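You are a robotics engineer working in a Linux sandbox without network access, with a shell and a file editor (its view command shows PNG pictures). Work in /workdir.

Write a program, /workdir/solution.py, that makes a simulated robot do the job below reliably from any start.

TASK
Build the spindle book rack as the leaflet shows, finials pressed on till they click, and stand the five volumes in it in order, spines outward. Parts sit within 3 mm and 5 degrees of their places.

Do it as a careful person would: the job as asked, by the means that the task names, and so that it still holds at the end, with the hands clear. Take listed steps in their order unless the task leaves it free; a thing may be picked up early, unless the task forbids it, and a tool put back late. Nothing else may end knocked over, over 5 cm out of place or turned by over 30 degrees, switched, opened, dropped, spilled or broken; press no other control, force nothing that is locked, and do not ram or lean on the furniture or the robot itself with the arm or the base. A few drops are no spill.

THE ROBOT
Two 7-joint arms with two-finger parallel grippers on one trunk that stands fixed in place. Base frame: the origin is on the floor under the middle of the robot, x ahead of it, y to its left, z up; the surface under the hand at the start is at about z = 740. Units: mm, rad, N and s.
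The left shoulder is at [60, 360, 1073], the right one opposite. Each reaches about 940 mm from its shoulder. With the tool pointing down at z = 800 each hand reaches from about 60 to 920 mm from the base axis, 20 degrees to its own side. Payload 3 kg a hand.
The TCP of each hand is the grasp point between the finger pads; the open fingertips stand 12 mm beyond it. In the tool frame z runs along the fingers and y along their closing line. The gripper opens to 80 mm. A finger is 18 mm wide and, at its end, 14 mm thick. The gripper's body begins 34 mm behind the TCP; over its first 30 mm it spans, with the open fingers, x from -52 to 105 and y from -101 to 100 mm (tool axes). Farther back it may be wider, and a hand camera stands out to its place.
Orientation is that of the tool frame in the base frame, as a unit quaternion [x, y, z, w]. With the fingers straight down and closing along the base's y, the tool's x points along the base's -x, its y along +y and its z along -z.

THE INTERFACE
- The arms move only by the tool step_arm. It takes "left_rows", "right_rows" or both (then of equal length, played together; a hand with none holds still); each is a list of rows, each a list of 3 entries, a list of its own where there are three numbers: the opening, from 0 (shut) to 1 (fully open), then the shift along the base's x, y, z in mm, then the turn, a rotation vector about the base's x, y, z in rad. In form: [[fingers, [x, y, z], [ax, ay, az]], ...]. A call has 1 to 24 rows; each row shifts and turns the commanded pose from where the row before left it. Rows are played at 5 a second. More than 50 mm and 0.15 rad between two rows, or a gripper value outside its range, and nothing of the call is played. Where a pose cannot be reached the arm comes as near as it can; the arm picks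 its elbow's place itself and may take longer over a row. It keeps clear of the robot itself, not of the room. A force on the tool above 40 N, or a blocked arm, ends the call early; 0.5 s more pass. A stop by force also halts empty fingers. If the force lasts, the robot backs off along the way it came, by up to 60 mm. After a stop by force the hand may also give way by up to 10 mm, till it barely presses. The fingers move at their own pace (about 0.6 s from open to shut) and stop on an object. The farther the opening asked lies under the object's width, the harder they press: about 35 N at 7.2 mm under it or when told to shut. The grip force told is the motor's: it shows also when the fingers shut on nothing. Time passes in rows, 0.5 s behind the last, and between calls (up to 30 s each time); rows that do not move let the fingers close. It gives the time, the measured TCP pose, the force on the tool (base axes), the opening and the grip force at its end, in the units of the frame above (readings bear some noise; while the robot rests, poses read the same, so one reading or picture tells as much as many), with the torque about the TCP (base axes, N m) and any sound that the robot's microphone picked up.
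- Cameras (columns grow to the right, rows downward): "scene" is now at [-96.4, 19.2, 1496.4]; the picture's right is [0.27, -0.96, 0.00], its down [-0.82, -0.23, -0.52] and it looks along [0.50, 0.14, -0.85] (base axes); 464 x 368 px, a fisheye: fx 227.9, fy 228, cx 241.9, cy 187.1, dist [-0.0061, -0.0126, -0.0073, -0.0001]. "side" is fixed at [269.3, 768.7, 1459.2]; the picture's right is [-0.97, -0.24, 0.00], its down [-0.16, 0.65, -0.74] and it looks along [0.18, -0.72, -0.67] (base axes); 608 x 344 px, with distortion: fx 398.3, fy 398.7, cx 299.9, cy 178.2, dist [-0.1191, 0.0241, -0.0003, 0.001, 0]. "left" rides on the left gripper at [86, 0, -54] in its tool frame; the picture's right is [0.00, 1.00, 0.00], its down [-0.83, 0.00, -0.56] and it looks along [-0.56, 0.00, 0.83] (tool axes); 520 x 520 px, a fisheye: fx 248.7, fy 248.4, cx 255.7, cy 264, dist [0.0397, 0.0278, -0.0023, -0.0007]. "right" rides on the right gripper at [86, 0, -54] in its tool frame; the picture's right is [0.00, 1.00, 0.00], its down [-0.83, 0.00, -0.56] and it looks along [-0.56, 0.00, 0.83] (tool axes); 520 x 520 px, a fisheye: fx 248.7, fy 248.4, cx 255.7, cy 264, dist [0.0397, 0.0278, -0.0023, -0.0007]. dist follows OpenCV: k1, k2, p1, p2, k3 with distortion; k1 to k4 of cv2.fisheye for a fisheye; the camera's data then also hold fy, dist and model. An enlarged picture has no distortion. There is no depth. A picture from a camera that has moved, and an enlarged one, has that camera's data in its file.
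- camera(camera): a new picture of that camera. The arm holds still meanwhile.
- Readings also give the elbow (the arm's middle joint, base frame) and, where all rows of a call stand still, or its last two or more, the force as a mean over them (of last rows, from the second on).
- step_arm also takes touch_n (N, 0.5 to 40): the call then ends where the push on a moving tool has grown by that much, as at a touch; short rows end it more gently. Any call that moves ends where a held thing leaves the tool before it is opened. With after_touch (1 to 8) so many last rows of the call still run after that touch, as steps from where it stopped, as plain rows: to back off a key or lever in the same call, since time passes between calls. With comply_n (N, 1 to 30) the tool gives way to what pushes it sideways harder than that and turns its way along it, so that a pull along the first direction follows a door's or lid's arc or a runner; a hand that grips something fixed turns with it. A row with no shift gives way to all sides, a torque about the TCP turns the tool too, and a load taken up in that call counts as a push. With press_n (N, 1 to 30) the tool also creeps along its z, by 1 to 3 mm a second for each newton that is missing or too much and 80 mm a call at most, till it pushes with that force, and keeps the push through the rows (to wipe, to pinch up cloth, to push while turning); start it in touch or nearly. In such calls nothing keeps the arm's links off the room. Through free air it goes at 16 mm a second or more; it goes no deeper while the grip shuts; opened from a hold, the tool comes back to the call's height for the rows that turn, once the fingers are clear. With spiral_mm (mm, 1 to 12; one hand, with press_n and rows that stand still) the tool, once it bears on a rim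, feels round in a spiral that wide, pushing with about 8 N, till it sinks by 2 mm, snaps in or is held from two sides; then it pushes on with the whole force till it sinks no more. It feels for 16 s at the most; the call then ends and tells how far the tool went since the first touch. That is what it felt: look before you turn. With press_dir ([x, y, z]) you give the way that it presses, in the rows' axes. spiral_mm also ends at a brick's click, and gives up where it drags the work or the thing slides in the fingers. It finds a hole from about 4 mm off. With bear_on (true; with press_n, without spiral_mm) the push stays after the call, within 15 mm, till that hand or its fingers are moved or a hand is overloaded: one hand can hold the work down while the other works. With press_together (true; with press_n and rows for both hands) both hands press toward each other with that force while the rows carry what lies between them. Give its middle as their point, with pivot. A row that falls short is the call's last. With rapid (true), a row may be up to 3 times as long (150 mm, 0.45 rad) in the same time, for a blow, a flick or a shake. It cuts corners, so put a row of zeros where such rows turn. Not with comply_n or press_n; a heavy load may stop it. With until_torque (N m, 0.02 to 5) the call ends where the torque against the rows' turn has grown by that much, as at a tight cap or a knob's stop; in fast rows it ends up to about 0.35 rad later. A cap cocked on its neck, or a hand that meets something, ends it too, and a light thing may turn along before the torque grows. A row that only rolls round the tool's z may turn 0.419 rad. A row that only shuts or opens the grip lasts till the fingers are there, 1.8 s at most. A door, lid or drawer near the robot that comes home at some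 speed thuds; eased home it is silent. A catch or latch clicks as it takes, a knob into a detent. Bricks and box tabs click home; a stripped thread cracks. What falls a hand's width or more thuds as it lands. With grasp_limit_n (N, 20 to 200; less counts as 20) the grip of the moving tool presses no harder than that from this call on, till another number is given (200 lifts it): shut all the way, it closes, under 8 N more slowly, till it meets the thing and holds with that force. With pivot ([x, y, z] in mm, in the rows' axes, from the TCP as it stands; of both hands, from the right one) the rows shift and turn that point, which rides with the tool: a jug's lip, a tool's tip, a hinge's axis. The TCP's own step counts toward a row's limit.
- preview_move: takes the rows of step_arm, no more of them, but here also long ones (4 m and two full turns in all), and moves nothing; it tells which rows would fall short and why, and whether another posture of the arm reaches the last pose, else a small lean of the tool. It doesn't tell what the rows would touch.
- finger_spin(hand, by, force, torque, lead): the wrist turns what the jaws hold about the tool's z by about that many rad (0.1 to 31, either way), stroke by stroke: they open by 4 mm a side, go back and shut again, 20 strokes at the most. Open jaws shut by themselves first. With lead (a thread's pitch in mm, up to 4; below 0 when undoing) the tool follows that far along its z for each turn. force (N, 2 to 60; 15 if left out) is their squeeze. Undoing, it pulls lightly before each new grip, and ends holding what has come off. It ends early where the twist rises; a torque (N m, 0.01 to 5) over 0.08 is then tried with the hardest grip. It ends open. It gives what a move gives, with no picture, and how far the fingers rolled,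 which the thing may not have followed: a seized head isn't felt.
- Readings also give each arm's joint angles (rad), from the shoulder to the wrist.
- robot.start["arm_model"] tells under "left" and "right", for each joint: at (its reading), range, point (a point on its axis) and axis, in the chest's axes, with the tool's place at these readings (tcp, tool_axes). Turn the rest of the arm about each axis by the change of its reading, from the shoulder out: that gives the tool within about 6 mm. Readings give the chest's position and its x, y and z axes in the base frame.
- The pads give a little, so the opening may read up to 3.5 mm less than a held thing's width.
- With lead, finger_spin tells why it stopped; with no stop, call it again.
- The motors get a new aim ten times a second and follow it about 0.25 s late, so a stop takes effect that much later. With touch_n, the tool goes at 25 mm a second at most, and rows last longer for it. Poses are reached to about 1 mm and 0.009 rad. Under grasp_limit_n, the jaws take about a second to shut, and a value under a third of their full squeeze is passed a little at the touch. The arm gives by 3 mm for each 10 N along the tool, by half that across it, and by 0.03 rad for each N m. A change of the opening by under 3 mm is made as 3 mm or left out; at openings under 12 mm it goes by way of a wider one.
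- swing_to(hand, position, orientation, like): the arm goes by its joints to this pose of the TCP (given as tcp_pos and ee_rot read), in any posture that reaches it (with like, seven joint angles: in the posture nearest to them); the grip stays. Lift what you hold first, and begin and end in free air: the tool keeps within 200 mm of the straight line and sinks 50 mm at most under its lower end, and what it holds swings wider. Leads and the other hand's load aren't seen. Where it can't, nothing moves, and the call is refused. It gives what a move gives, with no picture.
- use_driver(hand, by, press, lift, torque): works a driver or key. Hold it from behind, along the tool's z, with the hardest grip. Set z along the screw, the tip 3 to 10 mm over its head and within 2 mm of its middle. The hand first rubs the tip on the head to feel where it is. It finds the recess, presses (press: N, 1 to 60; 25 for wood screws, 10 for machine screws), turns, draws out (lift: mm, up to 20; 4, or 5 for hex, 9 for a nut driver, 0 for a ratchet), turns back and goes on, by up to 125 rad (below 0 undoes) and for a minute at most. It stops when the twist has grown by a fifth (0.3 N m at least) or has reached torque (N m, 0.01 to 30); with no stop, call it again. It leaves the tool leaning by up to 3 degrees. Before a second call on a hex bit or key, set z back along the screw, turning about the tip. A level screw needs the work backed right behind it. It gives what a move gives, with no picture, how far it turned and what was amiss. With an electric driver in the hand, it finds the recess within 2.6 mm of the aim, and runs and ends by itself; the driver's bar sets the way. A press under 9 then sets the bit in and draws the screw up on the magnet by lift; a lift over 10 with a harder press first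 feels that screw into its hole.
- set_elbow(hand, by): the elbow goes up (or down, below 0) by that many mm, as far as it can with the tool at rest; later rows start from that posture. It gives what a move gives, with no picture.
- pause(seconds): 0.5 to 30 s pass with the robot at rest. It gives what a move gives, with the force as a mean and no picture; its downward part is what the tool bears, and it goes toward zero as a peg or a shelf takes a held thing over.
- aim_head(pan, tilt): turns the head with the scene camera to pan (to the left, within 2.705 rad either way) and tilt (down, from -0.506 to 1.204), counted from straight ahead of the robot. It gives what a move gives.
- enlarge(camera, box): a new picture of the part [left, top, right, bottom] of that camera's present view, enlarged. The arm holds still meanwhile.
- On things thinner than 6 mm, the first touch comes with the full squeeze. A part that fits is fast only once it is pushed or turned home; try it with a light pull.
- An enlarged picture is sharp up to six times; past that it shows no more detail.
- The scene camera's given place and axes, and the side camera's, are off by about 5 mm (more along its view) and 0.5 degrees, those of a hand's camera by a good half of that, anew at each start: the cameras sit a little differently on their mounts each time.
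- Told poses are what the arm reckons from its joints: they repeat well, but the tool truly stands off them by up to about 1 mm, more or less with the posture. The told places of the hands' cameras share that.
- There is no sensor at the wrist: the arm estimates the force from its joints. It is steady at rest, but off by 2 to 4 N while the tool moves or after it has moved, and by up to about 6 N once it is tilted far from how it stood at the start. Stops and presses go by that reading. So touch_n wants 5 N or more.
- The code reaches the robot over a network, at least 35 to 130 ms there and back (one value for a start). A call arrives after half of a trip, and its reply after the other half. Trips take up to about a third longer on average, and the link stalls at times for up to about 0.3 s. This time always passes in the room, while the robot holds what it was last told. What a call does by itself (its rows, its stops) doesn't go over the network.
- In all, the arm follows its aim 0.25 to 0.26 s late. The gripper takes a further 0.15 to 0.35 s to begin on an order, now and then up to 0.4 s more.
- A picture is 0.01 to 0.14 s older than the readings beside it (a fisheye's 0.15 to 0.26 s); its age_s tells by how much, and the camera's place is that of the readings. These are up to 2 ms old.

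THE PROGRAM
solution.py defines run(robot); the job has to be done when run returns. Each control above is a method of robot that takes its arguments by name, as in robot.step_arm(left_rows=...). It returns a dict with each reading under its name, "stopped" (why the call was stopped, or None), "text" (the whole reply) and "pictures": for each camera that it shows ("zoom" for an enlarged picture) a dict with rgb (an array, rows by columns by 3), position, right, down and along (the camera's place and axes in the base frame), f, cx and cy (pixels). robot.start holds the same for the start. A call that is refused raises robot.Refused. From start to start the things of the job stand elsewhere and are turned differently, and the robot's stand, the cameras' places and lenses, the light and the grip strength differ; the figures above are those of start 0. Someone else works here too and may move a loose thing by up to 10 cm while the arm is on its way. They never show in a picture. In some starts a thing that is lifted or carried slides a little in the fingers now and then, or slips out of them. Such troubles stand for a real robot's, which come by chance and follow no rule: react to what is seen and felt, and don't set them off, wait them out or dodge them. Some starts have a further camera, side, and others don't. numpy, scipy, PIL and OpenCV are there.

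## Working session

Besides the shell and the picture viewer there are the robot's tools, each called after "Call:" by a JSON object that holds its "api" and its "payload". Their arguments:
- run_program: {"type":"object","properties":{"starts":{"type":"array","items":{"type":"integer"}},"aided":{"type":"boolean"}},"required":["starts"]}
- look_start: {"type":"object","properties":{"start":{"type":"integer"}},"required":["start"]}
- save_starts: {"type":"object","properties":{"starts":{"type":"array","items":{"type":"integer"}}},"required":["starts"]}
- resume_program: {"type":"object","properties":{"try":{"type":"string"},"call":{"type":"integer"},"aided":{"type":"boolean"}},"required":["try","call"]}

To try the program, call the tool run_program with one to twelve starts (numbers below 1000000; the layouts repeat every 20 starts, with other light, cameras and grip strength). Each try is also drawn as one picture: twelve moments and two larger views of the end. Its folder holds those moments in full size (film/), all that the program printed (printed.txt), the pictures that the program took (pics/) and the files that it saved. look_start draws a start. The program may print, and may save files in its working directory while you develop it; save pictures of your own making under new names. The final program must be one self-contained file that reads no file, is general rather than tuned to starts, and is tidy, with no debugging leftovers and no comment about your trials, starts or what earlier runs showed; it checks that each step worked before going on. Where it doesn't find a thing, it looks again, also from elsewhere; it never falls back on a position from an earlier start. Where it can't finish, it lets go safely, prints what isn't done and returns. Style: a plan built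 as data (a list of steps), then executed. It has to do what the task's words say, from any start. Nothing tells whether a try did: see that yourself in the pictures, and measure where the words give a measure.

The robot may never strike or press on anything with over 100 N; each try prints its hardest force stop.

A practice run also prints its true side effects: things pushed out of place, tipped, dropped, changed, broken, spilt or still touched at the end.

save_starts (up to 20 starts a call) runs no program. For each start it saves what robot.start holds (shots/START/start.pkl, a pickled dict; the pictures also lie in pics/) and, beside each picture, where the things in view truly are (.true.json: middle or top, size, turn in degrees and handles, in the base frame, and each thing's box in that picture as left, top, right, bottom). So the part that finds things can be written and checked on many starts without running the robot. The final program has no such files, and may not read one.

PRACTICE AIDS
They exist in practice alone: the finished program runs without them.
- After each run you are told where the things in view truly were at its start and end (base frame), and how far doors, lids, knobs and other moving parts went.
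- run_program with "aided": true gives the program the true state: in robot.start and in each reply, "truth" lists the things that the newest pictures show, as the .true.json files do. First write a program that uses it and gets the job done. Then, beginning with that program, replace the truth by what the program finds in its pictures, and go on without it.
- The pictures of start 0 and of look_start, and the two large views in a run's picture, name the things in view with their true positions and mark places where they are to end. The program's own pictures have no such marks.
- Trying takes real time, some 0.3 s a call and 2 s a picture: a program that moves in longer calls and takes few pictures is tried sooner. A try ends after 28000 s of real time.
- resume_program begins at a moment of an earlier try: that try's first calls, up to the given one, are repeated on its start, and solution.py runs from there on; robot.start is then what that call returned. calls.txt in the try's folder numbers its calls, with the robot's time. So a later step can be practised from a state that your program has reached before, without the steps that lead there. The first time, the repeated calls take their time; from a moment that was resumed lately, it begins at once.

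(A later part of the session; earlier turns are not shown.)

```bash
cd /workdir; cat dev/src/10*.py dev/src/20*.py dev/src/25*.py
```

```text
import copy
import itertools
from dataclasses import dataclass

import cv2
import numpy as np
from scipy import fft
from scipy.spatial.transform import Rotation

# ---------------------------------------------------------------- geometry
# Poses are 4 x 4 matrices in the base frame, lengths are mm, named angles are degrees.

X, Y, Z = np.eye(3)


def frame(position=(0, 0, 0), rotation=np.eye(3)):
    pose = np.eye(4)
    pose[:3, :3], pose[:3, 3] = rotation, position
    return pose


def shift(x=0.0, y=0.0, z=0.0):
    return frame((x, y, z))


def spin(rotvec):
    return Rotation.from_rotvec(rotvec).as_matrix()


def rotvec(rotation):
    return Rotation.from_matrix(rotation).as_rotvec()


def turn(axis, degrees):
    return frame(rotation=spin(axis * np.radians(degrees)))


def flat(x, y, z, yaw=0.0):
    return shift(x, y, z) @ turn(Z, yaw)


def nudge(six):
    """The small motion with these three shifts (mm) and three turns (rad)."""
    return frame(six[:3], spin(six[3:]))


def inverse(pose):
    return frame(-pose[:3, :3].T @ pose[:3, 3], pose[:3, :3].T)


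def apply(pose, points):
    return np.asarray(points, float) @ pose[:3, :3].T + pose[:3, 3]


def where(pose):
    return pose[:3, 3].copy()


def heading(pose):
    return np.degrees(np.arctan2(pose[1, 0], pose[0, 0]))


def wrap(degrees, period=360.0):
    return (degrees + period / 2) % period - period / 2


def length(vectors):
    return np.linalg.norm(vectors, axis=-1)


def unit(vectors):
    return vectors / np.maximum(length(vectors), 1e-9)[..., None]


def distance(a, b):
    return float(length(where(a) - where(b)))


def angle(a, b):
    return float(np.degrees(length(rotvec(a[:3, :3].T @ b[:3, :3]))))


DOWN = turn(Y, 180)


def pointing(position, yaw=0.0, tilt=0.0):
    """A tool pose with the fingers down; a tilt over 0 raises the camera, one under 0 lowers it."""
    return shift(*position) @ turn(Z, yaw) @ turn(Y, tilt) @ DOWN


class Boxes:
    """A set of solid boxes."""

    def __init__(self, poses=(), halves=()):
        self.poses = np.reshape(poses, (-1, 4, 4))
        self.halves = np.reshape(halves, (-1, 3))

    @classmethod
    def spanning(cls, *spans):
        """Each span is (x0, x1, y0, y1, z0, z1)."""
        spans = np.reshape(np.array(spans, float), (-1, 3, 2))
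        return cls([frame(s.mean(1)) for s in spans], np.abs(np.diff(spans))[..., 0] / 2)

    def at(self, pose):
        return Boxes(pose @ self.poses, self.halves)

    def grown(self, by):
        return Boxes(self.poses, self.halves + by)

    def __add__(self, other):
        return Boxes(np.concatenate([self.poses, other.poses]), np.concatenate([self.halves, other.halves]))

    def __getitem__(self, some):
        return Boxes(self.poses[some], self.halves[some])

    def corners(self):
        signs = np.array(list(itertools.product((-1, 1), repeat=3)))
        return ((signs * self.halves[:, None]) @ self.poses[:, :3, :3].swapaxes(1, 2)
                + self.poses[:, None, :3, 3]).reshape(-1, 3)

    def middle(self):
        return (self.corners().min(0) + self.corners().max(0)) / 2

    def lowest(self, poses):
        """For each pose of this set, the height of its lowest corner."""
        return (poses[..., 2, :3] @ self.corners().T).min(-1) + poses[..., 2, 3]

    def local(self, points):
        return np.einsum("...bi,bij->...bj", points[..., None, :] - self.poses[:, :3, 3], self.poses[:, :3, :3])

    def distances(self, points):
        """From each point to each box."""
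        return length(np.maximum(np.abs(self.local(points)) - self.halves, 0))

    def hide(self, points, eye):
        """Which of the points lie behind a box, seen from eye."""
        start = self.local(eye)
        ray = self.local(points) - start
        ray[np.abs(ray) < 1e-9] = 1e-9
        a, b = (-self.halves - start) / ray, (self.halves - start) / ray
        enter, leave = np.minimum(a, b).max(-1), np.maximum(a, b).min(-1)
        return ((enter < leave) & (enter < 1) & (leave > 0)).any(-1)

    def gaps(self, poses, others, cap=40.0):
        """For each pose of this set, its least gap to the others (under 0: they overlap)."""
        poses = np.reshape(poses, (-1, 4, 4))
        least = np.full(len(poses), cap)
        mine = poses[:, None] @ self.poses
        rough = others.distances(mine[..., :3, 3]) - length(self.halves)[:, None]
        k, i, j = np.nonzero(rough < cap)
        a, b = mine[k, i, :3, :3].swapaxes(1, 2), others.poses[j, :3, :3].swapaxes(1, 2)
        crossed = np.cross(a[:, :, None], b[:, None]).reshape(-1, 9, 3)
        axes = np.concatenate([a, b, unit(crossed) * (length(crossed) > 1e-3)[..., None]], 1)
        apart = np.abs(np.einsum("nai,ni->na", axes, mine[k, i, :3, 3] - others.poses[j, :3, 3]))
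        for box_axes, halves in ((a, self.halves[i]), (b, others.halves[j])):
            apart -= np.einsum("nab,nb->na", np.abs(axes @ box_axes.swapaxes(1, 2)), halves)
        apart[length(axes) < 0.5] = -np.inf
        np.minimum.at(least, k, apart.max(1, initial=-np.inf))
        return least


# ---------------------------------------------------------------- shapes
# An edge is six vectors: a point, the way along it, the way out, the normals of the two faces that meet there,
# and how the colour inside is expected to differ from that outside (brightness, redness, yellowness).

DARK, BRIGHT, EITHER = (-1, 0, 0), (1, 0, 0), (0, 0, 0)
MAHOGANY, BEECH, BRASS, SLATE = (0.1, 2, 0), (0.3, 1.5, 2), (0, 0.2, 0.6), (-0.5, -1, -1.5)


def edge(point, along, out, first, second, contrast):
    return np.array([point, along, out, first, second, contrast], float)


def moved(edges, pose):
    edges = np.array(edges, float).reshape(-1, 6, 3)
    edges[:, :5] = edges[:, :5] @ pose[:3, :3].T
    edges[:, 0] += where(pose)
    return edges


def oblong(half_x, half_y, x=0.0, y=0.0):
    return np.array([(1, 1), (-1, 1), (-1, -1), (1, -1)]) * (half_x, half_y) + (x, y)


def circle(radius, x=0.0, y=0.0, sides=16):
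    angles = np.arange(sides) * 2 * np.pi / sides
    return np.c_[np.cos(angles), np.sin(angles)] * radius / np.cos(np.pi / sides) + (x, y)


def stations(start, end, step):
    count = max(1, round(float(length(end - start)) / step))
    return start + np.outer(np.arange(count) + 0.5, end - start) / count


def sides(corners, z, step):
    """Points round a level, counter-clockwise outline, each with the way along and the way out."""
    corners = np.c_[corners, np.full(len(corners), z)]
    for start, end in zip(corners, np.roll(corners, -1, 0)):
        along = unit(end - start)
        for point in stations(start, end, step):
            yield point, along, np.cross(along, Z)


def patch(corners, z, contrast, step=7.0):
    """The edges of a patch on a face that looks up."""
    return [edge(point, along, out, Z, Z, contrast) for point, along, out in sides(corners, z, step)]


def prism(corners, low, high, contrast, step=7.0, fewest=3):
    edges = [edge(point, along, out + cap, cap, out, contrast)
             for z, cap in ((low, -Z), (high, Z)) for point, along, out in sides(corners, z, step)]
    outs = [out for _, _, out in sides(corners, 0, np.inf)]
    for corner, before, after in zip(corners, np.roll(outs, 1, 0), outs):
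        edges += [edge(point, Z, before + after, before, after, contrast)
                  for point in stations(np.r_[corner, low], np.r_[corner, high], min(step, (high - low) / fewest))]
    return edges


def rims(profile, contrast):
    """The sharp rings of a turned body; its profile is a list of (height, radius) from the foot up."""
    profile = np.array([(profile[0][0], 0), *profile, (profile[-1][0], 0)], float)
    slopes = unit(np.diff(profile, axis=0))
    edges = []
    for (z, radius), below, above in zip(profile[1:-1], slopes, slopes[1:]):
        if below @ above < 0.8 and below[0] * above[1] < below[1] * above[0] and radius > 2:
            for point, along, out in sides(circle(radius), z, np.inf):
                first, second = below[0] * out - below[1] * Z, above[0] * out - above[1] * Z
                edges.append(edge(point, along, first + second, first, second, contrast))
    return edges


def contour(profile, contrast, eye):
    """The outline of a turned body as it is seen from eye."""
    heights, radii = np.transpose(profile)
    z = np.arange(heights[0] + 0.3, heights[-1] - 0.1, 0.1)
    radius = np.interp(z, heights, radii)
    slope = np.gradient(radius, z)
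    cosine = (radius + slope * (eye[2] - z)) / max(np.hypot(*eye[:2]), 1e-6)
    z, radius, slope, cosine = (values[np.abs(cosine) < 0.995, None] for values in (z, radius, slope, cosine))
    toward = unit(eye * (1, 1, 0))
    edges = []
    for side in (-1, 1):
        radial = cosine * toward + side * np.sqrt(1 - cosine ** 2) * np.cross(Z, toward)
        points, outs = radius * radial + z * Z, radial - slope * Z
        walked = np.cumsum(length(np.cross(np.diff(points, axis=0, prepend=points[:1]), unit(eye))))
        some = np.unique(walked // min(2.5, np.ptp(heights) / 10), return_index=True)[1]
        points, outs = points[some], outs[some]
        edges.append(np.stack([points, unit(np.cross(outs, eye - points)), outs, eye - points, points - eye,
                               np.tile(contrast, (len(some), 1))], 1))
    return np.concatenate(edges)


class Shape:
    """What a thing looks like and the room it takes, in its own frame."""

    def __init__(self, boxes, edges=(), turned=(), cores=None):
        self.boxes = boxes
        self.cores = boxes.grown(-2.5) if cores is None else cores
        self.edges = moved(edges, np.eye(4))
        self.turned = list(turned)

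    @classmethod
    def lathed(cls, boxes, *pieces):
        """Each piece is a profile and its contrast."""
        heights, radii = np.concatenate([profile for profile, _ in pieces]).T
        levels = np.linspace(heights[0], heights[-1], 6)
        spans = [(-r, r, -r, r, z0, z1) for z0, z1 in zip(levels, levels[1:])
                 for r in [0.65 * np.interp(np.linspace(z0, z1), heights, radii).min()]]
        return cls(boxes, [e for piece in pieces for e in rims(*piece)], [(np.eye(4), *piece) for piece in pieces],
                   Boxes.spanning(*spans).grown(-0.2))

    def at(self, pose):
        return Shape(self.boxes.at(pose), moved(self.edges, pose),
                     [(pose @ axis, *piece) for axis, *piece in self.turned], self.cores.at(pose))

    def __add__(self, other):
        return Shape(self.boxes + other.boxes, np.concatenate([self.edges, other.edges]),
                     self.turned + other.turned, self.cores + other.cores)

    @staticmethod
    def joined(shapes):
        """Several shapes as one, without the edges where they touch."""
        whole = Shape(Boxes())
        for shape in shapes:
            others = sum((other.boxes for other in shapes if other is not shape), Boxes())
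            free = others.distances(shape.edges[:, 0]).min(1, initial=9) > 1.2
            whole += Shape(shape.boxes, shape.edges[free], shape.turned, shape.cores)
        return whole

    def outline(self, eye):
        """The edges that show from eye. Creases, where the thing lies on both sides, have no known contrast."""
        edges = np.concatenate([self.edges] + [moved(contour(*piece, apply(inverse(axis), eye)), axis)
                                               for axis, *piece in self.turned])
        facing = np.einsum("nfi,ni->nf", unit(edges[:, 3:5]), unit(eye - edges[:, 0])) > 0.03
        crease = facing.all(1) & (edges[:, 3] != edges[:, 4]).any(1)
        edges[crease, 5] = EITHER
        edges = edges[facing.any(1) & ~(crease & ((edges[:, 3] * edges[:, 4]).sum(1) > 0.8))]
        return edges[~self.cores.hide(edges[:, 0], eye)]


# ---------------------------------------------------------------- the parts
# A part's frame has its origin in the middle of its foot, z up, and x across the way it is gripped (along it for a
# rail). The base's x runs to the right and its y to the back, seen from its label.

TABLE = 740.0
POSTS = [(-101.5, 56), (101.5, 56), (-101.5, -56), (101.5, -56)]
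SLOTS = [(u, -8) for u in (-58.8, -19.6, 19.6, 58.8)]
COVERS = {"red": (0, 1, -0.1), "blue": (0, -0.6, -0.8), "yellow": (0, 0.3, 0.95), "green": (0, -0.9, 0.4),
          "purple": (0, 0.35, -0.95)}

BASE = Shape(
    Boxes.spanning((-124, 124, -78, 78, 0, 15), (-118.5, 118.5, -72.5, 72.5, 15, 34)),
    prism(oblong(118.5, 72.6), 15.5, 34, MAHOGANY, 9)
    + [e for post in POSTS for e in patch(circle(6.1, *post), 33.2, DARK)]
    + [e for slot in SLOTS for e in patch(oblong(6.45, 45.4, *slot), 33.2, DARK)])

SPINDLE = Shape.lathed(
    Boxes.spanning((-6, 6, -6, 6, 0, 14), (-9, 9, -9, 9, 14, 72), (-4, 4, -4, 4, 72, 96)),
    ([(0, 4.9), (1.2, 5.9), (14, 5.9)], (0.5, 0, 1)),
    ([(14, 8.7), (20, 8.9), (24.5, 6.8), (36, 8.4), (56, 6.9), (62, 8.8), (71.8, 8.8)], MAHOGANY),
    ([(71.8, 3.9), (94, 3.9), (96, 2.8)], (0.3, 0.7, 1.5)))

FINIAL = Shape.lathed(
    Boxes.spanning((-9, 9, -9, 9, 0, 13), (-10, 10, -10, 10, 13, 29.5)),
    ([(0, 9), (11.3, 9), (13.3, 7.05), (17.3, 9.3), (18.1, 9.7), (19.1, 10), (20.1, 10.1), (21.8, 10), (23, 9.7),
      (24, 9.4), (25, 8.9), (25.9, 8.3), (26.7, 7.3), (27.4, 5.9), (28.2, 3.2), (29.4, 0.1)], BRASS))
BALL = shift(z=20.1)  # where the finial is widest
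ON_ITS_SIDE = shift(-14.6, 0, 9) @ turn(Y, 87)
PIN = Shape.lathed(Boxes(), ([(0.5, 3.9), (8, 3.9), (10, 2.8)], (0, 0.7, 1.5)))  # as far as it stands over the rails


def divider_shape():
    angles = np.radians(np.linspace(0, 90, 5))
    corner = np.c_[np.cos(angles), np.sin(angles)] * 18 + (26.8, 57.8)
    outline = np.r_[[(-44.8, 0.2), (44.8, 0.2)], corner, corner[::-1] * (-1, 1)]
    shape = Shape(Boxes.spanning((-45, 45, 0, 76, -6, 6)), prism(outline, -5.9, 5.9, (0.3, 2, 0), 9, 8),
                  cores=Boxes.spanning((-43, 43, 2, 62, -4.5, 4.5), (-32, 32, 2, 74, -4.5, 4.5)))
    return shape.at(frame(rotation=np.array([Y, Z, X]).T))


def rail_shape(hole, laps):
    """A rail with a hole that far to either side. laps gives, for each halved end, the heights that it spans."""
    low, high = (side * (hole - 9 if side in laps else hole + 9.1) for side in (-1, 1))
    edges = prism(oblong((high - low) / 2, 9.1, (high + low) / 2), 0, 14, BEECH)
    spans = [(low, high, -9, 9, 0, 14)]
    for side, (foot, top) in laps.items():
        edges = [e for e in edges if side * e[0, 0] < hole - 9.1 or not foot <= e[0, 2] <= top]
        edges += [e for e in prism(oblong(9.1, 9.1, side * hole), foot, top, BEECH, 6) if side * e[0, 0] > hole - 9]
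        spans.append((side * (hole - 12), side * (hole + 9), -9, 9, foot, top))
    for side in (-1, 1):
        edges += patch(circle(4.3, side * hole, 0, 12), laps.get(side, (0, 14))[1] - 0.3, DARK)
    return Shape(Boxes.spanning(*spans), edges, cores=Boxes.spanning(*spans).grown(-1.5))


def book_shape(cover):
    boards = prism(oblong(11.8, 50), 0, 142, np.multiply(cover, 1.5) + (-0.3, 0, 0), 12)
    edges = [e for e in boards if e[0, 1] < 49.9 or abs(e[0, 0]) > 11] + patch(oblong(9.95, 47.7, 0, 0.6), 139, BRIGHT, 5)
    return Shape(Boxes.spanning((-12, 12, -50, 50, 0, 142)), edges, cores=Boxes.spanning((-10, 10, -48, 48, 2, 136)))


def holder_shape(half_x, half_y, height):
    return Shape(Boxes.spanning((-half_x, half_x, -half_y, half_y, 0, height)),
                 prism(oblong(half_x, half_y), 0, height, SLATE, 12))


def pad_shape(side):
    """The dark pad of a finger, in the tool's frame with the jaws shut."""
    edges = [edge((9, side * y, 10.2), Y, Z, X, Z, DARK) for y in np.linspace(1.5, 8.5, 5)]
    edges += [edge((9, side * 9.5, z), Z, side * Y, X, X, DARK) for z in np.linspace(-3, 9, 7)]
    edges += [edge((-9, side * y, -4.65), Y, -Z, -Z, -X, DARK) for y in np.linspace(1, 6, 4)]
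    return Shape(Boxes(), edges)


DIVIDER, BOOK = divider_shape(), book_shape((0, 0, 0))
LONG_RAIL, SHORT_RAIL = rail_shape(101.5, {-1: (0, 7), 1: (0, 7)}), rail_shape(56, {1: (7, 14)})
PADS = {side: pad_shape(side) for side in (-1, 1)}

# The leaflet's frame lies in the middle of its foot, with x to the back. It leans, it is known by its drawing of the
# rack from above, and it stands before a wall.
LEAFLET = Shape(
    Boxes.spanning((-213, 213, 0, 312, -100, 0)),
    patch(oblong(54.6, 33.7, 100.3, 51.5), 0, DARK)
    + [e for k in range(-2, 3) for e in patch(oblong(4.3, 20.3, 100.3 + 17.3 * k, 48.3), 0, BRIGHT, 10)],
).at(turn(Y, 11) @ frame(rotation=np.array([-Y, Z, -X]).T))
WALL = Shape(Boxes.spanning((0, 600, -1500, 1500, 0, 1500)),
             [edge((0, y, 0), Y, -X, Z, Z, (0, -1, -2)) for y in np.linspace(-370, -250, 25)])


@dataclass(eq=False)
class Grip:
    """A way to hold a part: the tool's pose in the part's frame, and how much worse than the best way it is."""
    pose: np.ndarray
    cost: float = 0.0


@dataclass(eq=False)
class Kind:
    """What is known of one kind of part. Heights count from its seat in the rack."""
    shape: Shape
    width: float  # between the jaws
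    period: float  # the turn about z after which it looks the same
    grips: list
    mouth: float  # the height at which it begins to enter
    releases: tuple  # heights at which it may be let go
    rest: np.ndarray = None  # its pose on the table, if it can be set down there
    other_grips: list = ()  # these only serve to move it about

    def turns(self):
        return np.array([turn(Z, yaw) for yaw in np.arange(0, 360, self.period)])


def top_grips(height, yaws, tilts, offsets=(0,), cost=0.0):
    """Grips from above; a tilted hand holds higher, as one corner of its fingers reaches lower."""
    return [Grip(pointing((offset, 0, height + abs(tilt) / 15), yaw, tilt), cost + abs(tilt) / 10 + abs(offset) / 25)
            for yaw in yaws for tilt in tilts for offset in offsets]


def ball_grips(yaws, tilts, skews=(0,)):
    """Grips on the ball of a lying finial; a hand that stands askew keeps off its collar."""
    return [Grip(inverse(ON_ITS_SIDE) @ flat(5.5, 0, 0, skew) @ pointing((abs(skew) / 9, 0, 14.5 + min(abs(tilt) / 12, 2)), yaw, tilt),
                 abs(skew) / 10 + abs(tilt - tilts[0]) / 15) for yaw in yaws for tilt in tilts for skew in skews]


TILTS = (0, -15, -30, 15)
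KINDS = {
    "divider": Kind(DIVIDER, 12, 180, top_grips(65, [90], TILTS) + top_grips(70, [90], TILTS, cost=1), 16, (1, 5), np.eye(4)),
    "spindle": Kind(SPINDLE, 8, 15, top_grips(87, [0], TILTS) + top_grips(94, [0], TILTS, cost=1), 14, (1, 4, 7)),
    "long rail": Kind(LONG_RAIL, 18, 180, top_grips(14.5, [0], (0, -15, 15), (0, -30, 30)), 24, (1, 6, 12), np.eye(4),
                      top_grips(14.5, [0], (0, -25, 25), (-55, 55, -80, 80))),
    "short rail": Kind(SHORT_RAIL, 18, 360, top_grips(14.5, [0, 180], (0, -15, 15), (0, -20, 20)), 17, (1, 6, 11),
                       np.eye(4), top_grips(14.5, [0, 180], (0, -25, 25), (-38, 38, -54, 54))),
    "finial": Kind(FINIAL, 20, 15, ball_grips([0], (48, 54, 42)), 10, (0,), ON_ITS_SIDE,
                   ball_grips([0, 180], (0, -22, 22), (0, -20, 20, -40, 40))),
    **{colour + " volume": Kind(book_shape(cover), 24, 360, top_grips(140, [90, -90], TILTS), 60, (1,), np.eye(4))
       for colour, cover in COVERS.items()},
}

# Each holder with what it holds, and where.
HOLDERS = {
    "divider": (holder_shape(94.7, 55.7, 13.5), DIVIDER, [shift(x, 0, 6) for x in (-72, -24, 24, 72)]),
    "spindle": (holder_shape(95, 21.7, 17.5), SPINDLE, [shift(x, 0, 8) for x in (-75, -25, 25, 75)]),
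    "volume": (holder_shape(87.8, 126.9, 15), BOOK,
               [shift(x, y, 6) for x, y in ((-66, 68), (0, 68), (66, 68), (-33, -68), (33, -68))]),
}


@dataclass(eq=False)
class Seat:
    """A place in the rack, in the base's frame, and the kind of part that belongs there."""
    name: str
    part: str
    pose: np.ndarray

    def holds(self, error):
        """Whether a part sits right that is seen to be off its place by this error."""
        middle = KINDS[self.part].shape.boxes.middle()
        return error is not None and length(apply(error, middle) - middle) < 2.8 and angle(error, np.eye(4)) < 4.5


CORNERS = ["back left", "back right", "front left", "front right"]
DIVIDER_SEATS = [Seat(f"divider {k + 1}", "divider", shift(*slot, 18)) for k, slot in enumerate(SLOTS)]
SPINDLE_SEATS = [Seat(f"{corner} spindle", "spindle", shift(*post, 20)) for corner, post in zip(CORNERS, POSTS)]
RAIL_SEATS = [Seat("back rail", "long rail", shift(0, 56, 92)),
              Seat("left rail", "short rail", flat(-101.5, 0, 92, 90)),
              Seat("right rail", "short rail", flat(101.5, 0, 92, 90))]
FINIAL_SEATS = [Seat(f"{corner} finial", "finial", shift(*post, 106)) for corner, post in zip(CORNERS, POSTS)]
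VOLUME_SEATS = [Seat(f"volume {k + 1}", colour + " volume", shift(39.2 * (k - 2), -8, 34))
                for k, colour in enumerate(COVERS)]
SEATS = DIVIDER_SEATS + SPINDLE_SEATS + RAIL_SEATS + FINIAL_SEATS + VOLUME_SEATS
```

```bash
cd /workdir; cat dev/src/3*.py dev/src/4*.py
```

```text
# ---------------------------------------------------------------- pictures

def camera_pose(picture):
    axes = np.array([picture["right"], picture["down"], picture["along"]]).T
    return frame(picture["position"], Rotation.from_matrix(axes).as_matrix())


def pixels(lens, local):
    """Where points, given in the camera's own frame, show in a picture with this lens."""
    x, y, z = np.moveaxis(local, -1, 0)
    if lens.get("model") == "fisheye":
        radius = np.maximum(np.hypot(x, y), 1e-9)
        theta = np.arctan2(radius, z)
        scale = theta * np.polyval([*lens["dist"][::-1], 1], theta ** 2) / radius
    else:
        scale = 1 / np.maximum(z, 1e-3)
    return np.stack([lens["cx"] + lens["f"] * x * scale, lens["cy"] + lens.get("fy", lens["f"]) * y * scale], -1)


class View:
    """A picture as brightness, redness and yellowness (all logarithmic), with its camera."""

    def __init__(self, picture, correction=np.eye(4), blinds=Boxes()):
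        self.lens = picture
        self.enlarged = picture.get("model") != "fisheye"
        self.blinds = blinds
        self.correct(correction)
        r, g, b = np.moveaxis(np.log(cv2.GaussianBlur(picture["rgb"].astype(np.float32), (0, 0), 0.7) + 6), -1, 0)
        self.colours = np.dstack([(r + g + b) / 3, r - g, g - b])

    def correct(self, correction):
        self.pose = camera_pose(self.lens) @ correction
        self.eye = where(self.pose)

    def project(self, points):
        return pixels(self.lens, apply(inverse(self.pose), points))

    def covers(self, points, border=3):
        local = apply(inverse(self.pose), points)
        height, width = self.colours.shape[:2]
        u, v = np.moveaxis(pixels(self.lens, local), -1, 0)
        inside = (u > border) & (u < width - 1 - border) & (v > border) & (v < height - 1 - border)
        return inside & (local[..., 2] > 0.45 * length(local))

    def shows(self, points, screens=Boxes()):
        return self.covers(points) & ~(self.blinds + screens).hide(points, self.eye)

    def colour(self, points):
        """The colours at a list or a grid of points."""
        return self.sample(self.project(points))

    def sample(self, spots):
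        grid = spots.reshape(len(spots), -1, 2).astype(np.float32)
        found = cv2.remap(self.colours, grid, None, cv2.INTER_LINEAR, borderMode=cv2.BORDER_REPLICATE)
        return found.reshape(*spots.shape[:-1], 3)


def edge_steps(view, spots, normals, contrasts, reach, keep=6):
    """The strongest steps in colour across each edge: how far out they lie (pixels) and their weights."""
    half = int(np.clip(reach.max(), 6, 70))
    offsets = np.arange(-half - 2, half + 3)
    line = spots[:, None] + offsets[:, None] * normals[:, None]
    along = normals[:, None, ::-1] * (1, -1)
    colours = np.mean([view.sample(line + aside * along) for aside in (-2, 0, 2)], 0)
    steps = colours[:, :-2] - colours[:, 2:]
    size = length(steps * (1, 2, 2))
    known = contrasts.any(1)[:, None]
    score = np.where(known, np.maximum(np.einsum("nki,ni->nk", steps, contrasts), 0) + 0.25 * size, 0.6 * size)
    before, peak, after = score[:, :-2], score[:, 1:-1], score[:, 2:]
    places = offsets[2:-2] + np.clip(0.5 * (before - after) / np.minimum(before - 2 * peak + after, -1e-6), -0.5, 0.5)
    weights = peak ** 2 / (peak ** 2 + 0.09 ** 2) * (0.6 + 0.4 * np.minimum(peak / 0.4, 1))
    weights *= (peak >= before) & (peak > after) & (np.abs(places) < reach[:, None])
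    order = np.argsort(-weights, 1)[:, :keep]
    return np.take_along_axis(places, order, 1), np.take_along_axis(weights, order, 1)


def gather(staging, guess, spread):
    """For every edge that shows: how the unknowns move it, the steps found near it, and how big a mm is there."""
    sightings = staging(guess * spread)
    nudged = [staging((guess + 0.01 * e) * spread) for e in np.eye(len(spread))]
    found = []
    for k, (view, shape, pose, screens) in enumerate(sightings):
        edges = shape.outline(where(inverse(pose)))
        local = moved(edges, pose)
        points = apply(view.pose, local[:, 0])
        shown = view.covers(points) & ~screens.hide(points, view.eye)
        shown &= length(np.cross(local[:, 1], unit(local[:, 0]))) > 0.25
        if shown.sum() >= 4:
            edges, local = edges[shown], local[shown]
            spots = pixels(view.lens, local[:, 0])
            normals = unit(pixels(view.lens, local[:, 0] + 0.1 * local[:, 1]) - spots)[:, ::-1] * (1, -1)
            outward = pixels(view.lens, local[:, 0] + 0.1 * local[:, 2]) - spots
            normals *= np.where((normals * outward).sum(1) < 0, -1, 1)[:, None]
            slopes = np.stack([((pixels(view.lens, apply(other[k][2], edges[:, 0])) - spots) * normals).sum(1) * 100
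                               for other in nudged], 1)
            found.append((view, spots, normals, edges[:, 5], slopes, view.lens["f"] / length(local[:, 0])))
    return found


def adjust(staging, spread):
    """The unknowns that best lay the staged shapes' edges on the pictures, and the share of the edges that are then
    met. staging(unknowns) lists (view, shape, its pose in the camera's frame, what may hide it);
    spread tells how far each unknown is likely to lie from 0."""
    guess, support = np.zeros(len(spread)), 0.0
    for width, tries in ((1.0, 700), (0.25, 60)):
        found = gather(staging, guess, spread)
        if not found:
            break
        steps = [edge_steps(view, spots, normals, contrasts, 2.6 * width * length(slopes) + 4)
                 for view, spots, normals, contrasts, slopes, _ in found]
        places, weights = (np.concatenate(part).astype(np.float32) for part in zip(*steps))
        contrasts, slopes, scales = (np.concatenate([f[k] for f in found]) for k in (3, 4, 5))
        fine = np.maximum(0.7, 0.3 * scales)
        trust = min(0.5, 40 * len(found) / len(places))

        def meet(changes, blur):
            misses = places - (changes @ slopes.T).astype(np.float32)[..., None]
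            return misses, weights * np.exp(-0.5 * (misses / blur[:, None].astype(np.float32)) ** 2)

        def merit(changes, blur):
            met = meet(changes, blur)[1].max(-1)
            return trust * np.log(met + 0.15).sum(1) - 0.5 * ((guess + changes) ** 2).sum(1)

        changes = np.random.default_rng(0).normal(0, width, (tries, len(spread))) * (np.arange(tries) > 0)[:, None]
        rough = np.hypot(fine, 0.2 * width * length(slopes))
        changes = changes[np.argsort(-merit(changes, rough))[:8]]
        for share in (1, 1, 0.7, 0.7, 0.45, 0.45, 0.25, 0.25, 0.1, 0.1, 0, 0, 0):
            blur = fine + share * (rough - fine)
            misses, met = meet(changes, blur)
            met = trust * met / (met.sum(-1, keepdims=True) + 0.15) / blur[:, None] ** 2
            system = np.einsum("sn,ni,nj->sij", met.sum(-1), slopes, slopes, optimize=True) + np.eye(len(spread))
            changes += np.linalg.solve(system, ((met * misses).sum(-1) @ slopes - guess - changes)[..., None])[..., 0]
        change = changes[np.argmax(merit(changes, fine))]
        guess = guess + change
        known = contrasts.any(1)
        support = float(meet(change[None], 2 * fine)[1].max(-1)[0, known].sum() / max(known.sum(), 12))
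    return guess * spread, support


SEEN, GLIMPSED = 0.55, 0.4  # the support from which on a shape counts as found, and as being where it should be


@dataclass
class Match:
    """A pose for a shape, and the share of its edges that the pictures bear out."""
    pose: np.ndarray
    support: float


def best(matches):
    return max(matches, key=lambda match: match.support, default=Match(np.eye(4), 0.0))


def fit(shape, pose, views, spread, screens=Boxes()):
    """Moves a shape onto what the views show. spread holds its doubt: mm along, and degrees about, its own axes."""
    spread = np.r_[spread[:3], np.radians(spread[3:])]
    free = np.eye(6)[spread > 0]
    cameras = [(view, inverse(view.pose) @ pose, view.blinds + screens) for view in views]

    def staging(unknowns):
        change = nudge(unknowns @ free)
        return [(view, shape, seen @ change, hiding) for view, seen, hiding in cameras]

    unknowns, support = adjust(staging, spread[spread > 0])
    return Match(pose @ nudge(unknowns @ free), support)


def refit(shape, pose, views, spread, starts, screens=Boxes()):
    """Fits a shape that is most likely still at this pose, but may have moved: about as far as one of the starts."""
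    steady = fit(shape, pose, views, np.minimum(spread, (0.8, 0.8, 0.8, 0.4, 0.4, 0.4)), screens)
    shifted = max((fit(shape, pose @ start, views, spread, screens) for start in starts),
                  key=lambda match: match.support - (distance(match.pose, pose) + angle(match.pose, pose) / 2) / 200)
    return shifted if shifted.support > steady.support + 0.04 else steady


def layers(shape):
    """A shape's outline as it shows from above, sorted into level layers of one contrast each."""
    edges = [e for e in shape.outline(np.array([1.0, 1.0, 1e4])) if e[5].any() and abs(e[1, 2]) < 0.8]
    for axis, profile, contrast in shape.turned:
        if axis[2, 2] > 0.9 and profile[-1][0] - profile[0][0] > 20:
            heights, radii = np.transpose(profile)
            for z in np.arange(heights[0] + 4, heights[-1], 12):
                edges += list(moved(patch(circle(np.interp(z, heights, radii), sides=8), z, contrast, 99), axis))
    groups = {}
    for e in edges:
        groups.setdefault((round(e[0, 2] / 6), *e[5]), []).append(e)
    return [np.array(group) for group in groups.values() if len(group) >= 0.04 * len(edges)]


def slope_field(views, points, contrast):
    """How a colour rises over a level grid of points, as complex numbers up to size 1, averaged over the views."""
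    total, weights = 0, 0.1
    for view in views:
        level = (view.colour(points) @ contrast).astype(np.float32)
        slope = (cv2.Sobel(level, cv2.CV_32F, 0, 1) + 1j * cv2.Sobel(level, cv2.CV_32F, 1, 0)) / 4
        some = points[::3, ::3]
        weight = view.shows(some) * (350 / length(some - view.eye)) ** 2
        weight = cv2.resize(weight, level.shape[::-1])
        total, weights = total + weight * slope / np.hypot(np.abs(slope), 0.2), weights + weight
    return total / weights


def scan(shape, views, low, high, period=360.0, count=6, foot=TABLE, cell=3.0):
    """The likeliest upright poses of a shape between the corners low and high, best first."""
    groups = layers(shape)
    radius = max(length(group[:, 0, :2]).max() for group in groups)
    origin = np.subtract(low[:2], radius)
    size = [cv2.getOptimalDFTSize(int((high[k] - low[k] + 2 * radius) / cell) + 1) for k in (0, 1)]
    grid = origin + cell * np.moveaxis(np.indices(size), 0, -1)
    spectra = [fft.fft2(slope_field(views, np.dstack([grid, np.full(size, foot + group[:, 0, 2].mean())]),
                                    group[0, 5]).astype(np.complex64)) for group in groups]
    yaws = np.arange(0, period, min(20, np.degrees(1.8 * cell / radius)))
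    top, top_yaw = np.full(size, -1.0), np.zeros(size)
    for yaw in yaws:
        product = 0
        for group, spectrum in zip(groups, spectra):
            edges = moved(group, turn(Z, yaw))
            template = np.zeros(size, np.complex64)
            np.add.at(template, tuple(np.round(edges[:, 0, :2] / cell).astype(int).T), -unit(edges[:, 2, :2]) @ (1, 1j))
            product = product + spectrum * fft.fft2(template).conj()
        score = fft.ifft2(product).real / sum(map(len, groups))
        top_yaw[score > top] = yaw
        top = np.maximum(top, score)
    top[((grid < low[:2]) | (grid > high[:2])).any(-1)] = -1
    found = []
    for _ in range(count):
        peak = np.unravel_index(np.argmax(top), size)
        found.append(Match(flat(*grid[peak], foot, top_yaw[peak]), float(top[peak])))
        top[length(grid - grid[peak]) < 15] = -1
    return found


# ---------------------------------------------------------------- the arms

PALM = Boxes.spanning(
    (-20, 20, -101, 101, -112, -34),
    (-52, 32, -18, 18, -100, -46),
    (30, 84, -6, 6, -102, -68),
    (-45, 45, -97, 97, -160, -112),
) + Boxes([shift(92, 0, -68) @ turn(Y, -34)], [(12.5, 17, 12.5)])


FINGER = (Boxes.spanning((-9, 9, 0, 14.5, -7, 12), (-10.5, 10.5, 12, 27.5, -34, -23))
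          + Boxes([shift(0, 16.4, -18.4) @ turn(X, 38)], [(10, 5.5, 10.2)]))


def fingers(gap):
    return FINGER.at(shift(y=gap / 2)) + FINGER.at(turn(Z, 180) @ shift(y=gap / 2))


class Kinematics:
    """The joints of one arm, for finding out beforehand which poses it can take."""

    def __init__(self, model, chest):
        self.zero = np.array(model["at"])
        self.low, self.high = np.array(model["range"]).T
        self.points = np.array(model["point"]) + chest
        self.axes = unit(np.array(model["axis"]))
        self.twists = np.zeros((7, 4, 4))
        self.twists[:, :3, :3] = np.cross(np.eye(3), self.axes[:, None])
        self.twists[:, :3, 3] = np.cross(self.points, self.axes)
        self.tool = frame(np.array(model["tcp"]) + chest,
                          Rotation.from_matrix(np.array(model["tool_axes"]).T).as_matrix())
        self.shoulder = self.points[0]
        self.rest = np.array([0.0, 0.3, 0.0, 1.9, 0.0, 0.94, 0.0])
        self.side = float(np.sign(self.shoulder[1]))

    def forward(self, angles):
        """Tool poses, and a point on and the direction of each joint's axis."""
        turns = (angles - self.zero).T[..., None, None]
        twists = self.twists[:, None]
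        joints = np.eye(4) + np.sin(turns) * twists + (1 - np.cos(turns)) * (twists @ twists)
        links = np.stack(list(itertools.accumulate(joints, np.matmul)), 1)
        points = (links[..., :3, :3] @ self.points[..., None])[..., 0] + links[..., :3, 3]
        return links[:, -1] @ self.tool, points, (links[..., :3, :3] @ self.axes[..., None])[..., 0]

    def split(self, poses):
        """Each pose's bearing from the shoulder, its yaw within the wrist's range, and its lean."""
        offset = poses[..., :3, 3] - self.shoulder
        bearing = np.degrees(np.arctan2(offset[..., 1], offset[..., 0]))
        upright = poses[..., :3, :3] @ DOWN[:3, :3].T
        yaw = np.degrees(np.arctan2(upright[..., 1, 0] - upright[..., 0, 1], upright[..., 0, 0] + upright[..., 1, 1]))
        middle = bearing + self.side * np.degrees(self.low[6] + self.high[6]) / 2
        yaw = middle + wrap(yaw - middle)
        return bearing, yaw, rotvec(spin(np.multiply.outer(-np.radians(yaw), Z)) @ upright)

    def solve(self, poses):
        """Joint angles with the elbow up, and how far they stay from their limits (under 0: out of reach)."""
        poses = np.reshape(poses, (-1, 4, 4))
        bearing, yaw, _ = self.split(poses)
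        angles = np.tile(self.rest, (len(poses), 1))
        angles[:, 0] = -self.side * np.radians(bearing)
        angles[:, 6] = self.side * np.radians(yaw - bearing)
        weights = np.array([1, 1, 0.35, 1, 1, 1, 1])
        for step in range(30):
            tool, points, axes = self.forward(angles)
            error = np.concatenate([(poses[:, :3, 3] - tool[:, :3, 3]) / 300,
                                    np.cross(tool[:, :3, :3], poses[:, :3, :3], axis=1).sum(2) / 2], 1)
            jacobian = np.concatenate([np.cross(axes, tool[:, None, :3, 3] - points) / 300, axes], 2).swapaxes(1, 2)
            pull = np.zeros_like(angles)
            if step < 20:
                pull[:, 2], pull[:, 4] = -0.4 * angles[:, 2], -0.08 * angles[:, 4]
            weighted = jacobian * weights
            system = weighted @ jacobian.swapaxes(1, 2) + 0.002 * np.eye(6)
            wanted = np.linalg.solve(system, error[..., None] - jacobian @ pull[..., None])
            change = pull + (weighted.swapaxes(1, 2) @ wanted)[..., 0]
            change *= np.minimum(1, 0.4 / np.maximum(np.abs(change).max(1, keepdims=True), 1e-9))
            angles = np.clip(angles + change, self.low, self.high)
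            angles[:, 3] = np.maximum(angles[:, 3], 0.62)
        spare = np.minimum(angles - self.low, self.high - angles)
        spare[:, 3] = np.minimum(spare[:, 3], angles[:, 3] - 0.62)
        return angles, np.where(length(error) < 0.005, spare.min(1), -1.0)

    def link_gaps(self, angles, obstacles):
        """The least gap between the arm's links, taken as balls, and the obstacles."""
        tool, points, axes = self.forward(angles)
        elbow, wrist, back = points[:, 3], points[:, 5], -tool[:, :3, 2]
        balls = [(tool[:, :3, 3] + 185 * back, 52), (tool[:, :3, 3] + 225 * back, 52), (wrist, 62),
                 (wrist + 60 * axes[:, 5], 55), (wrist - 60 * axes[:, 5], 55)]
        balls += [(wrist + share * (elbow - wrist), 85) for share in (0.25, 0.5, 0.75, 1.0)]
        return np.min([obstacles.distances(centre).min(1, initial=999) - radius for centre, radius in balls], 0)

    def between(self, start, goal, step=25.0):
        """Poses from start (left out) to goal. The wrist goes straight but for a bend round the shoulder."""
        wrist = shift(z=-207)
        _, yaws, leans = self.split(np.array([start, goal]))
        points = np.linspace(where(start @ wrist), where(goal @ wrist), 100) - self.shoulder
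        radii = length(points[:, :2])
        points[:, :2] *= np.maximum(1, min(370, radii[0], radii[-1]) / radii)[:, None]
        walked = np.cumsum(length(np.diff(points, axis=0, prepend=points[:1])) + 1e-6)
        yawing, leaning = np.radians(yaws[1] - yaws[0]), length(leans[1] - leans[0])
        count = int(max(walked[-1] + 230 * leaning, 280 * np.hypot(yawing, leaning)) / step) + 1
        return [flat(*[np.interp(share * walked[-1], walked, values) for values in (points + self.shoulder).T],
                     yaws[0] + share * (yaws[1] - yaws[0]))
                @ frame(rotation=spin(leans[0] + share * (leans[1] - leans[0]))) @ DOWN @ inverse(wrist)
                for share in np.arange(1, count + 1) / count]


class Trouble(Exception):
    """A step did not go as planned."""


class Hand:
    """One arm with its gripper and camera."""

    def __init__(self, robot, name):
        self.robot, self.name = robot, name
        self.kinematics = Kinematics(robot.start["arm_model"][name], np.array(robot.start["chest position"]))
        self.side = self.kinematics.side
        self.home = pointing((160, 720 * self.side, 1020), 75 * self.side)
        self.other_arm = Boxes.spanning((-115, 480, -104, 104, 1000, 1550), (-80, 80, -80, 80, 700, 1000)).at(
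            flat(60, -360 * self.side, 0, -60 * self.side))  # when it is parked
        self.read(robot.start)
        self.opening = min(self.gap, 80.0)
        self.lens = robot.start["pictures"][name]
        self.told_mount = inverse(self.pose) @ camera_pose(self.lens)
        self.correction = np.eye(4)  # from the camera's told place to its true one
        self.clicks = 0  # how many it has heard
        self.setbacks = []  # tool poses at which it came to grief, each with how much to shun it
        self.load = None  # the thing in the jaws
        self.held = None  # its pose in the tool's frame
        self.source = None  # the way back to where it was taken

    def read(self, reply):
        self.reply = reply
        self.pose = frame(reply[self.name + "_tcp_pos"], Rotation.from_quat(reply[self.name + "_ee_rot"]).as_matrix())
        self.gap = reply[self.name + "_finger_gap"]
        self.force = np.array(reply[self.name + "_contact_force"])
        self.angles = np.array(reply[self.name + "_joint angles"])

    def rows(self, poses):
        """The rows that lead through these poses, counted from where the tool truly is."""
        return {self.name + "_rows": [
            [self.opening / 80, (where(b) - where(a)).tolist(), rotvec(b[:3, :3] @ a[:3, :3].T).tolist()]
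            for a, b in zip([self.pose, *poses], poses)]}

    def reaches(self, poses):
        """Whether the robot itself expects to get through these poses."""
        some = poses[::-(len(poses) // 24 + 1)][::-1]
        return "fall short" not in self.robot.preview_move(**self.rows(some))["text"]

    def play(self, poses, **options):
        """Goes through the poses, one a row. Gives the reason for a stop, if there was one."""
        for first in range(0, len(poses), 24):
            some = poses[first:first + 24]
            self.read(self.robot.step_arm(**self.rows(some), **options))
            self.clicks += any(sound in str(self.reply.get("heard")) for sound in ("snap", "click"))
            if self.reply["stopped"]:
                return self.reply["stopped"]
            if "out of reach" in self.reply["text"] and distance(self.pose, some[-1]) + angle(self.pose, some[-1]) > 4:
                self.give_up(poses[-1], f"the {self.name} arm does not reach that far")
        return None

    def give_up(self, pose, reason, cost=np.inf):
        self.setbacks.append((pose, cost))
        raise Trouble(reason)

    def line(self, goal, step=25.0, **options):
        return self.play(self.kinematics.between(self.pose, goal, step) + [goal], **options)

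    def rise(self, by, step=15.0):
        return self.line(shift(z=by) @ self.pose, step)

    def set_fingers(self, opening, **options):
        self.opening = float(np.clip(opening, 0, 80))
        self.play([self.pose], **options)

    def body(self):
        """The room that the hand takes, with its load, in the tool's frame."""
        body = PALM + fingers(max(self.gap, self.opening))
        return body + self.load.kind.shape.boxes.at(self.held) if self.load else body

    def upright_at(self, position):
        """A pose at or near this position that points down as steeply as the arm's reach allows."""
        poses = np.array([pointing(position + ahead * X, 0, tilt)
                          for ahead in (0, 40, -40, 80, -80, 160, -160) for tilt in (0, -10, -20, -30)])
        return poses[np.argmax(self.kinematics.solve(poses)[1] > 0.15)]

    def look(self, points=None):
        """A new view, enlarged to these points if there are any. It also shows how the load sits."""
        self.read(self.robot.pause(seconds=0.5))  # pictures lag, so the arm must have come to rest
        if points is None:
            picture = self.robot.camera(camera=self.name)["pictures"][self.name]
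        else:
            spots = pixels(self.lens, apply(inverse(self.pose @ self.told_mount @ self.correction), points))
            size = self.lens["rgb"].shape[1::-1]
            middle, half = (spots.max(0) + spots.min(0)) / 2, np.maximum(np.ptp(spots, axis=0) / 2, 40)
            low = np.clip(middle - half, 0, np.subtract(size, 80))
            box = [*low, *np.clip(middle + half, low + 80, size)]
            picture = self.robot.enlarge(camera=self.name, box=[float(v) for v in box])["pictures"]["zoom"]
        view = View(picture, self.correction, (PALM[:1].grown(-1) + fingers(self.gap).grown(0.5)).at(self.pose))
        if self.load:
            self.measure_load(view)
            view.blinds += self.load.kind.shape.boxes.grown(1).at(self.load.pose)
        return view

    def load_pose(self):
        return self.pose @ self.held

    def grips(self, width):
        return -3.5 < self.gap - width < 2

    def measure_load(self, view):
        """Finds how the load sits in the jaws: it may have slid along them and turned about their closing line."""
        shape = self.load.kind.shape
        if shape is FINIAL:
            pivot, spread = self.held @ BALL, (3, 0.7, 2, 2.5, 6, 0)
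            starts = [turn(Y, swing) for swing in (0, -15, 15)]
        else:
            pivot, spread = np.eye(4), (1.5, 0.3, 2.5, 0.3, 2, 0.3)
            starts = [shift(*-slide * self.pose[2, :3] * (1, 0, 1)) for slide in (0, 6, 12, 18)]
        before = self.pose @ pivot
        found = refit(shape.at(inverse(pivot) @ self.held), before, [view], spread, starts)
        change = inverse(before) @ found.pose
        if shape is FINIAL:  # only its size tells how far it is from the camera, and not well
            change[0, 3] *= abs(change[0, 3] - 1) > 3
        if found.support > GLIMPSED and (view.enlarged or shape is not FINIAL):
            self.held = pivot @ change @ inverse(pivot) @ self.held
        self.load.pose = self.load_pose()
```

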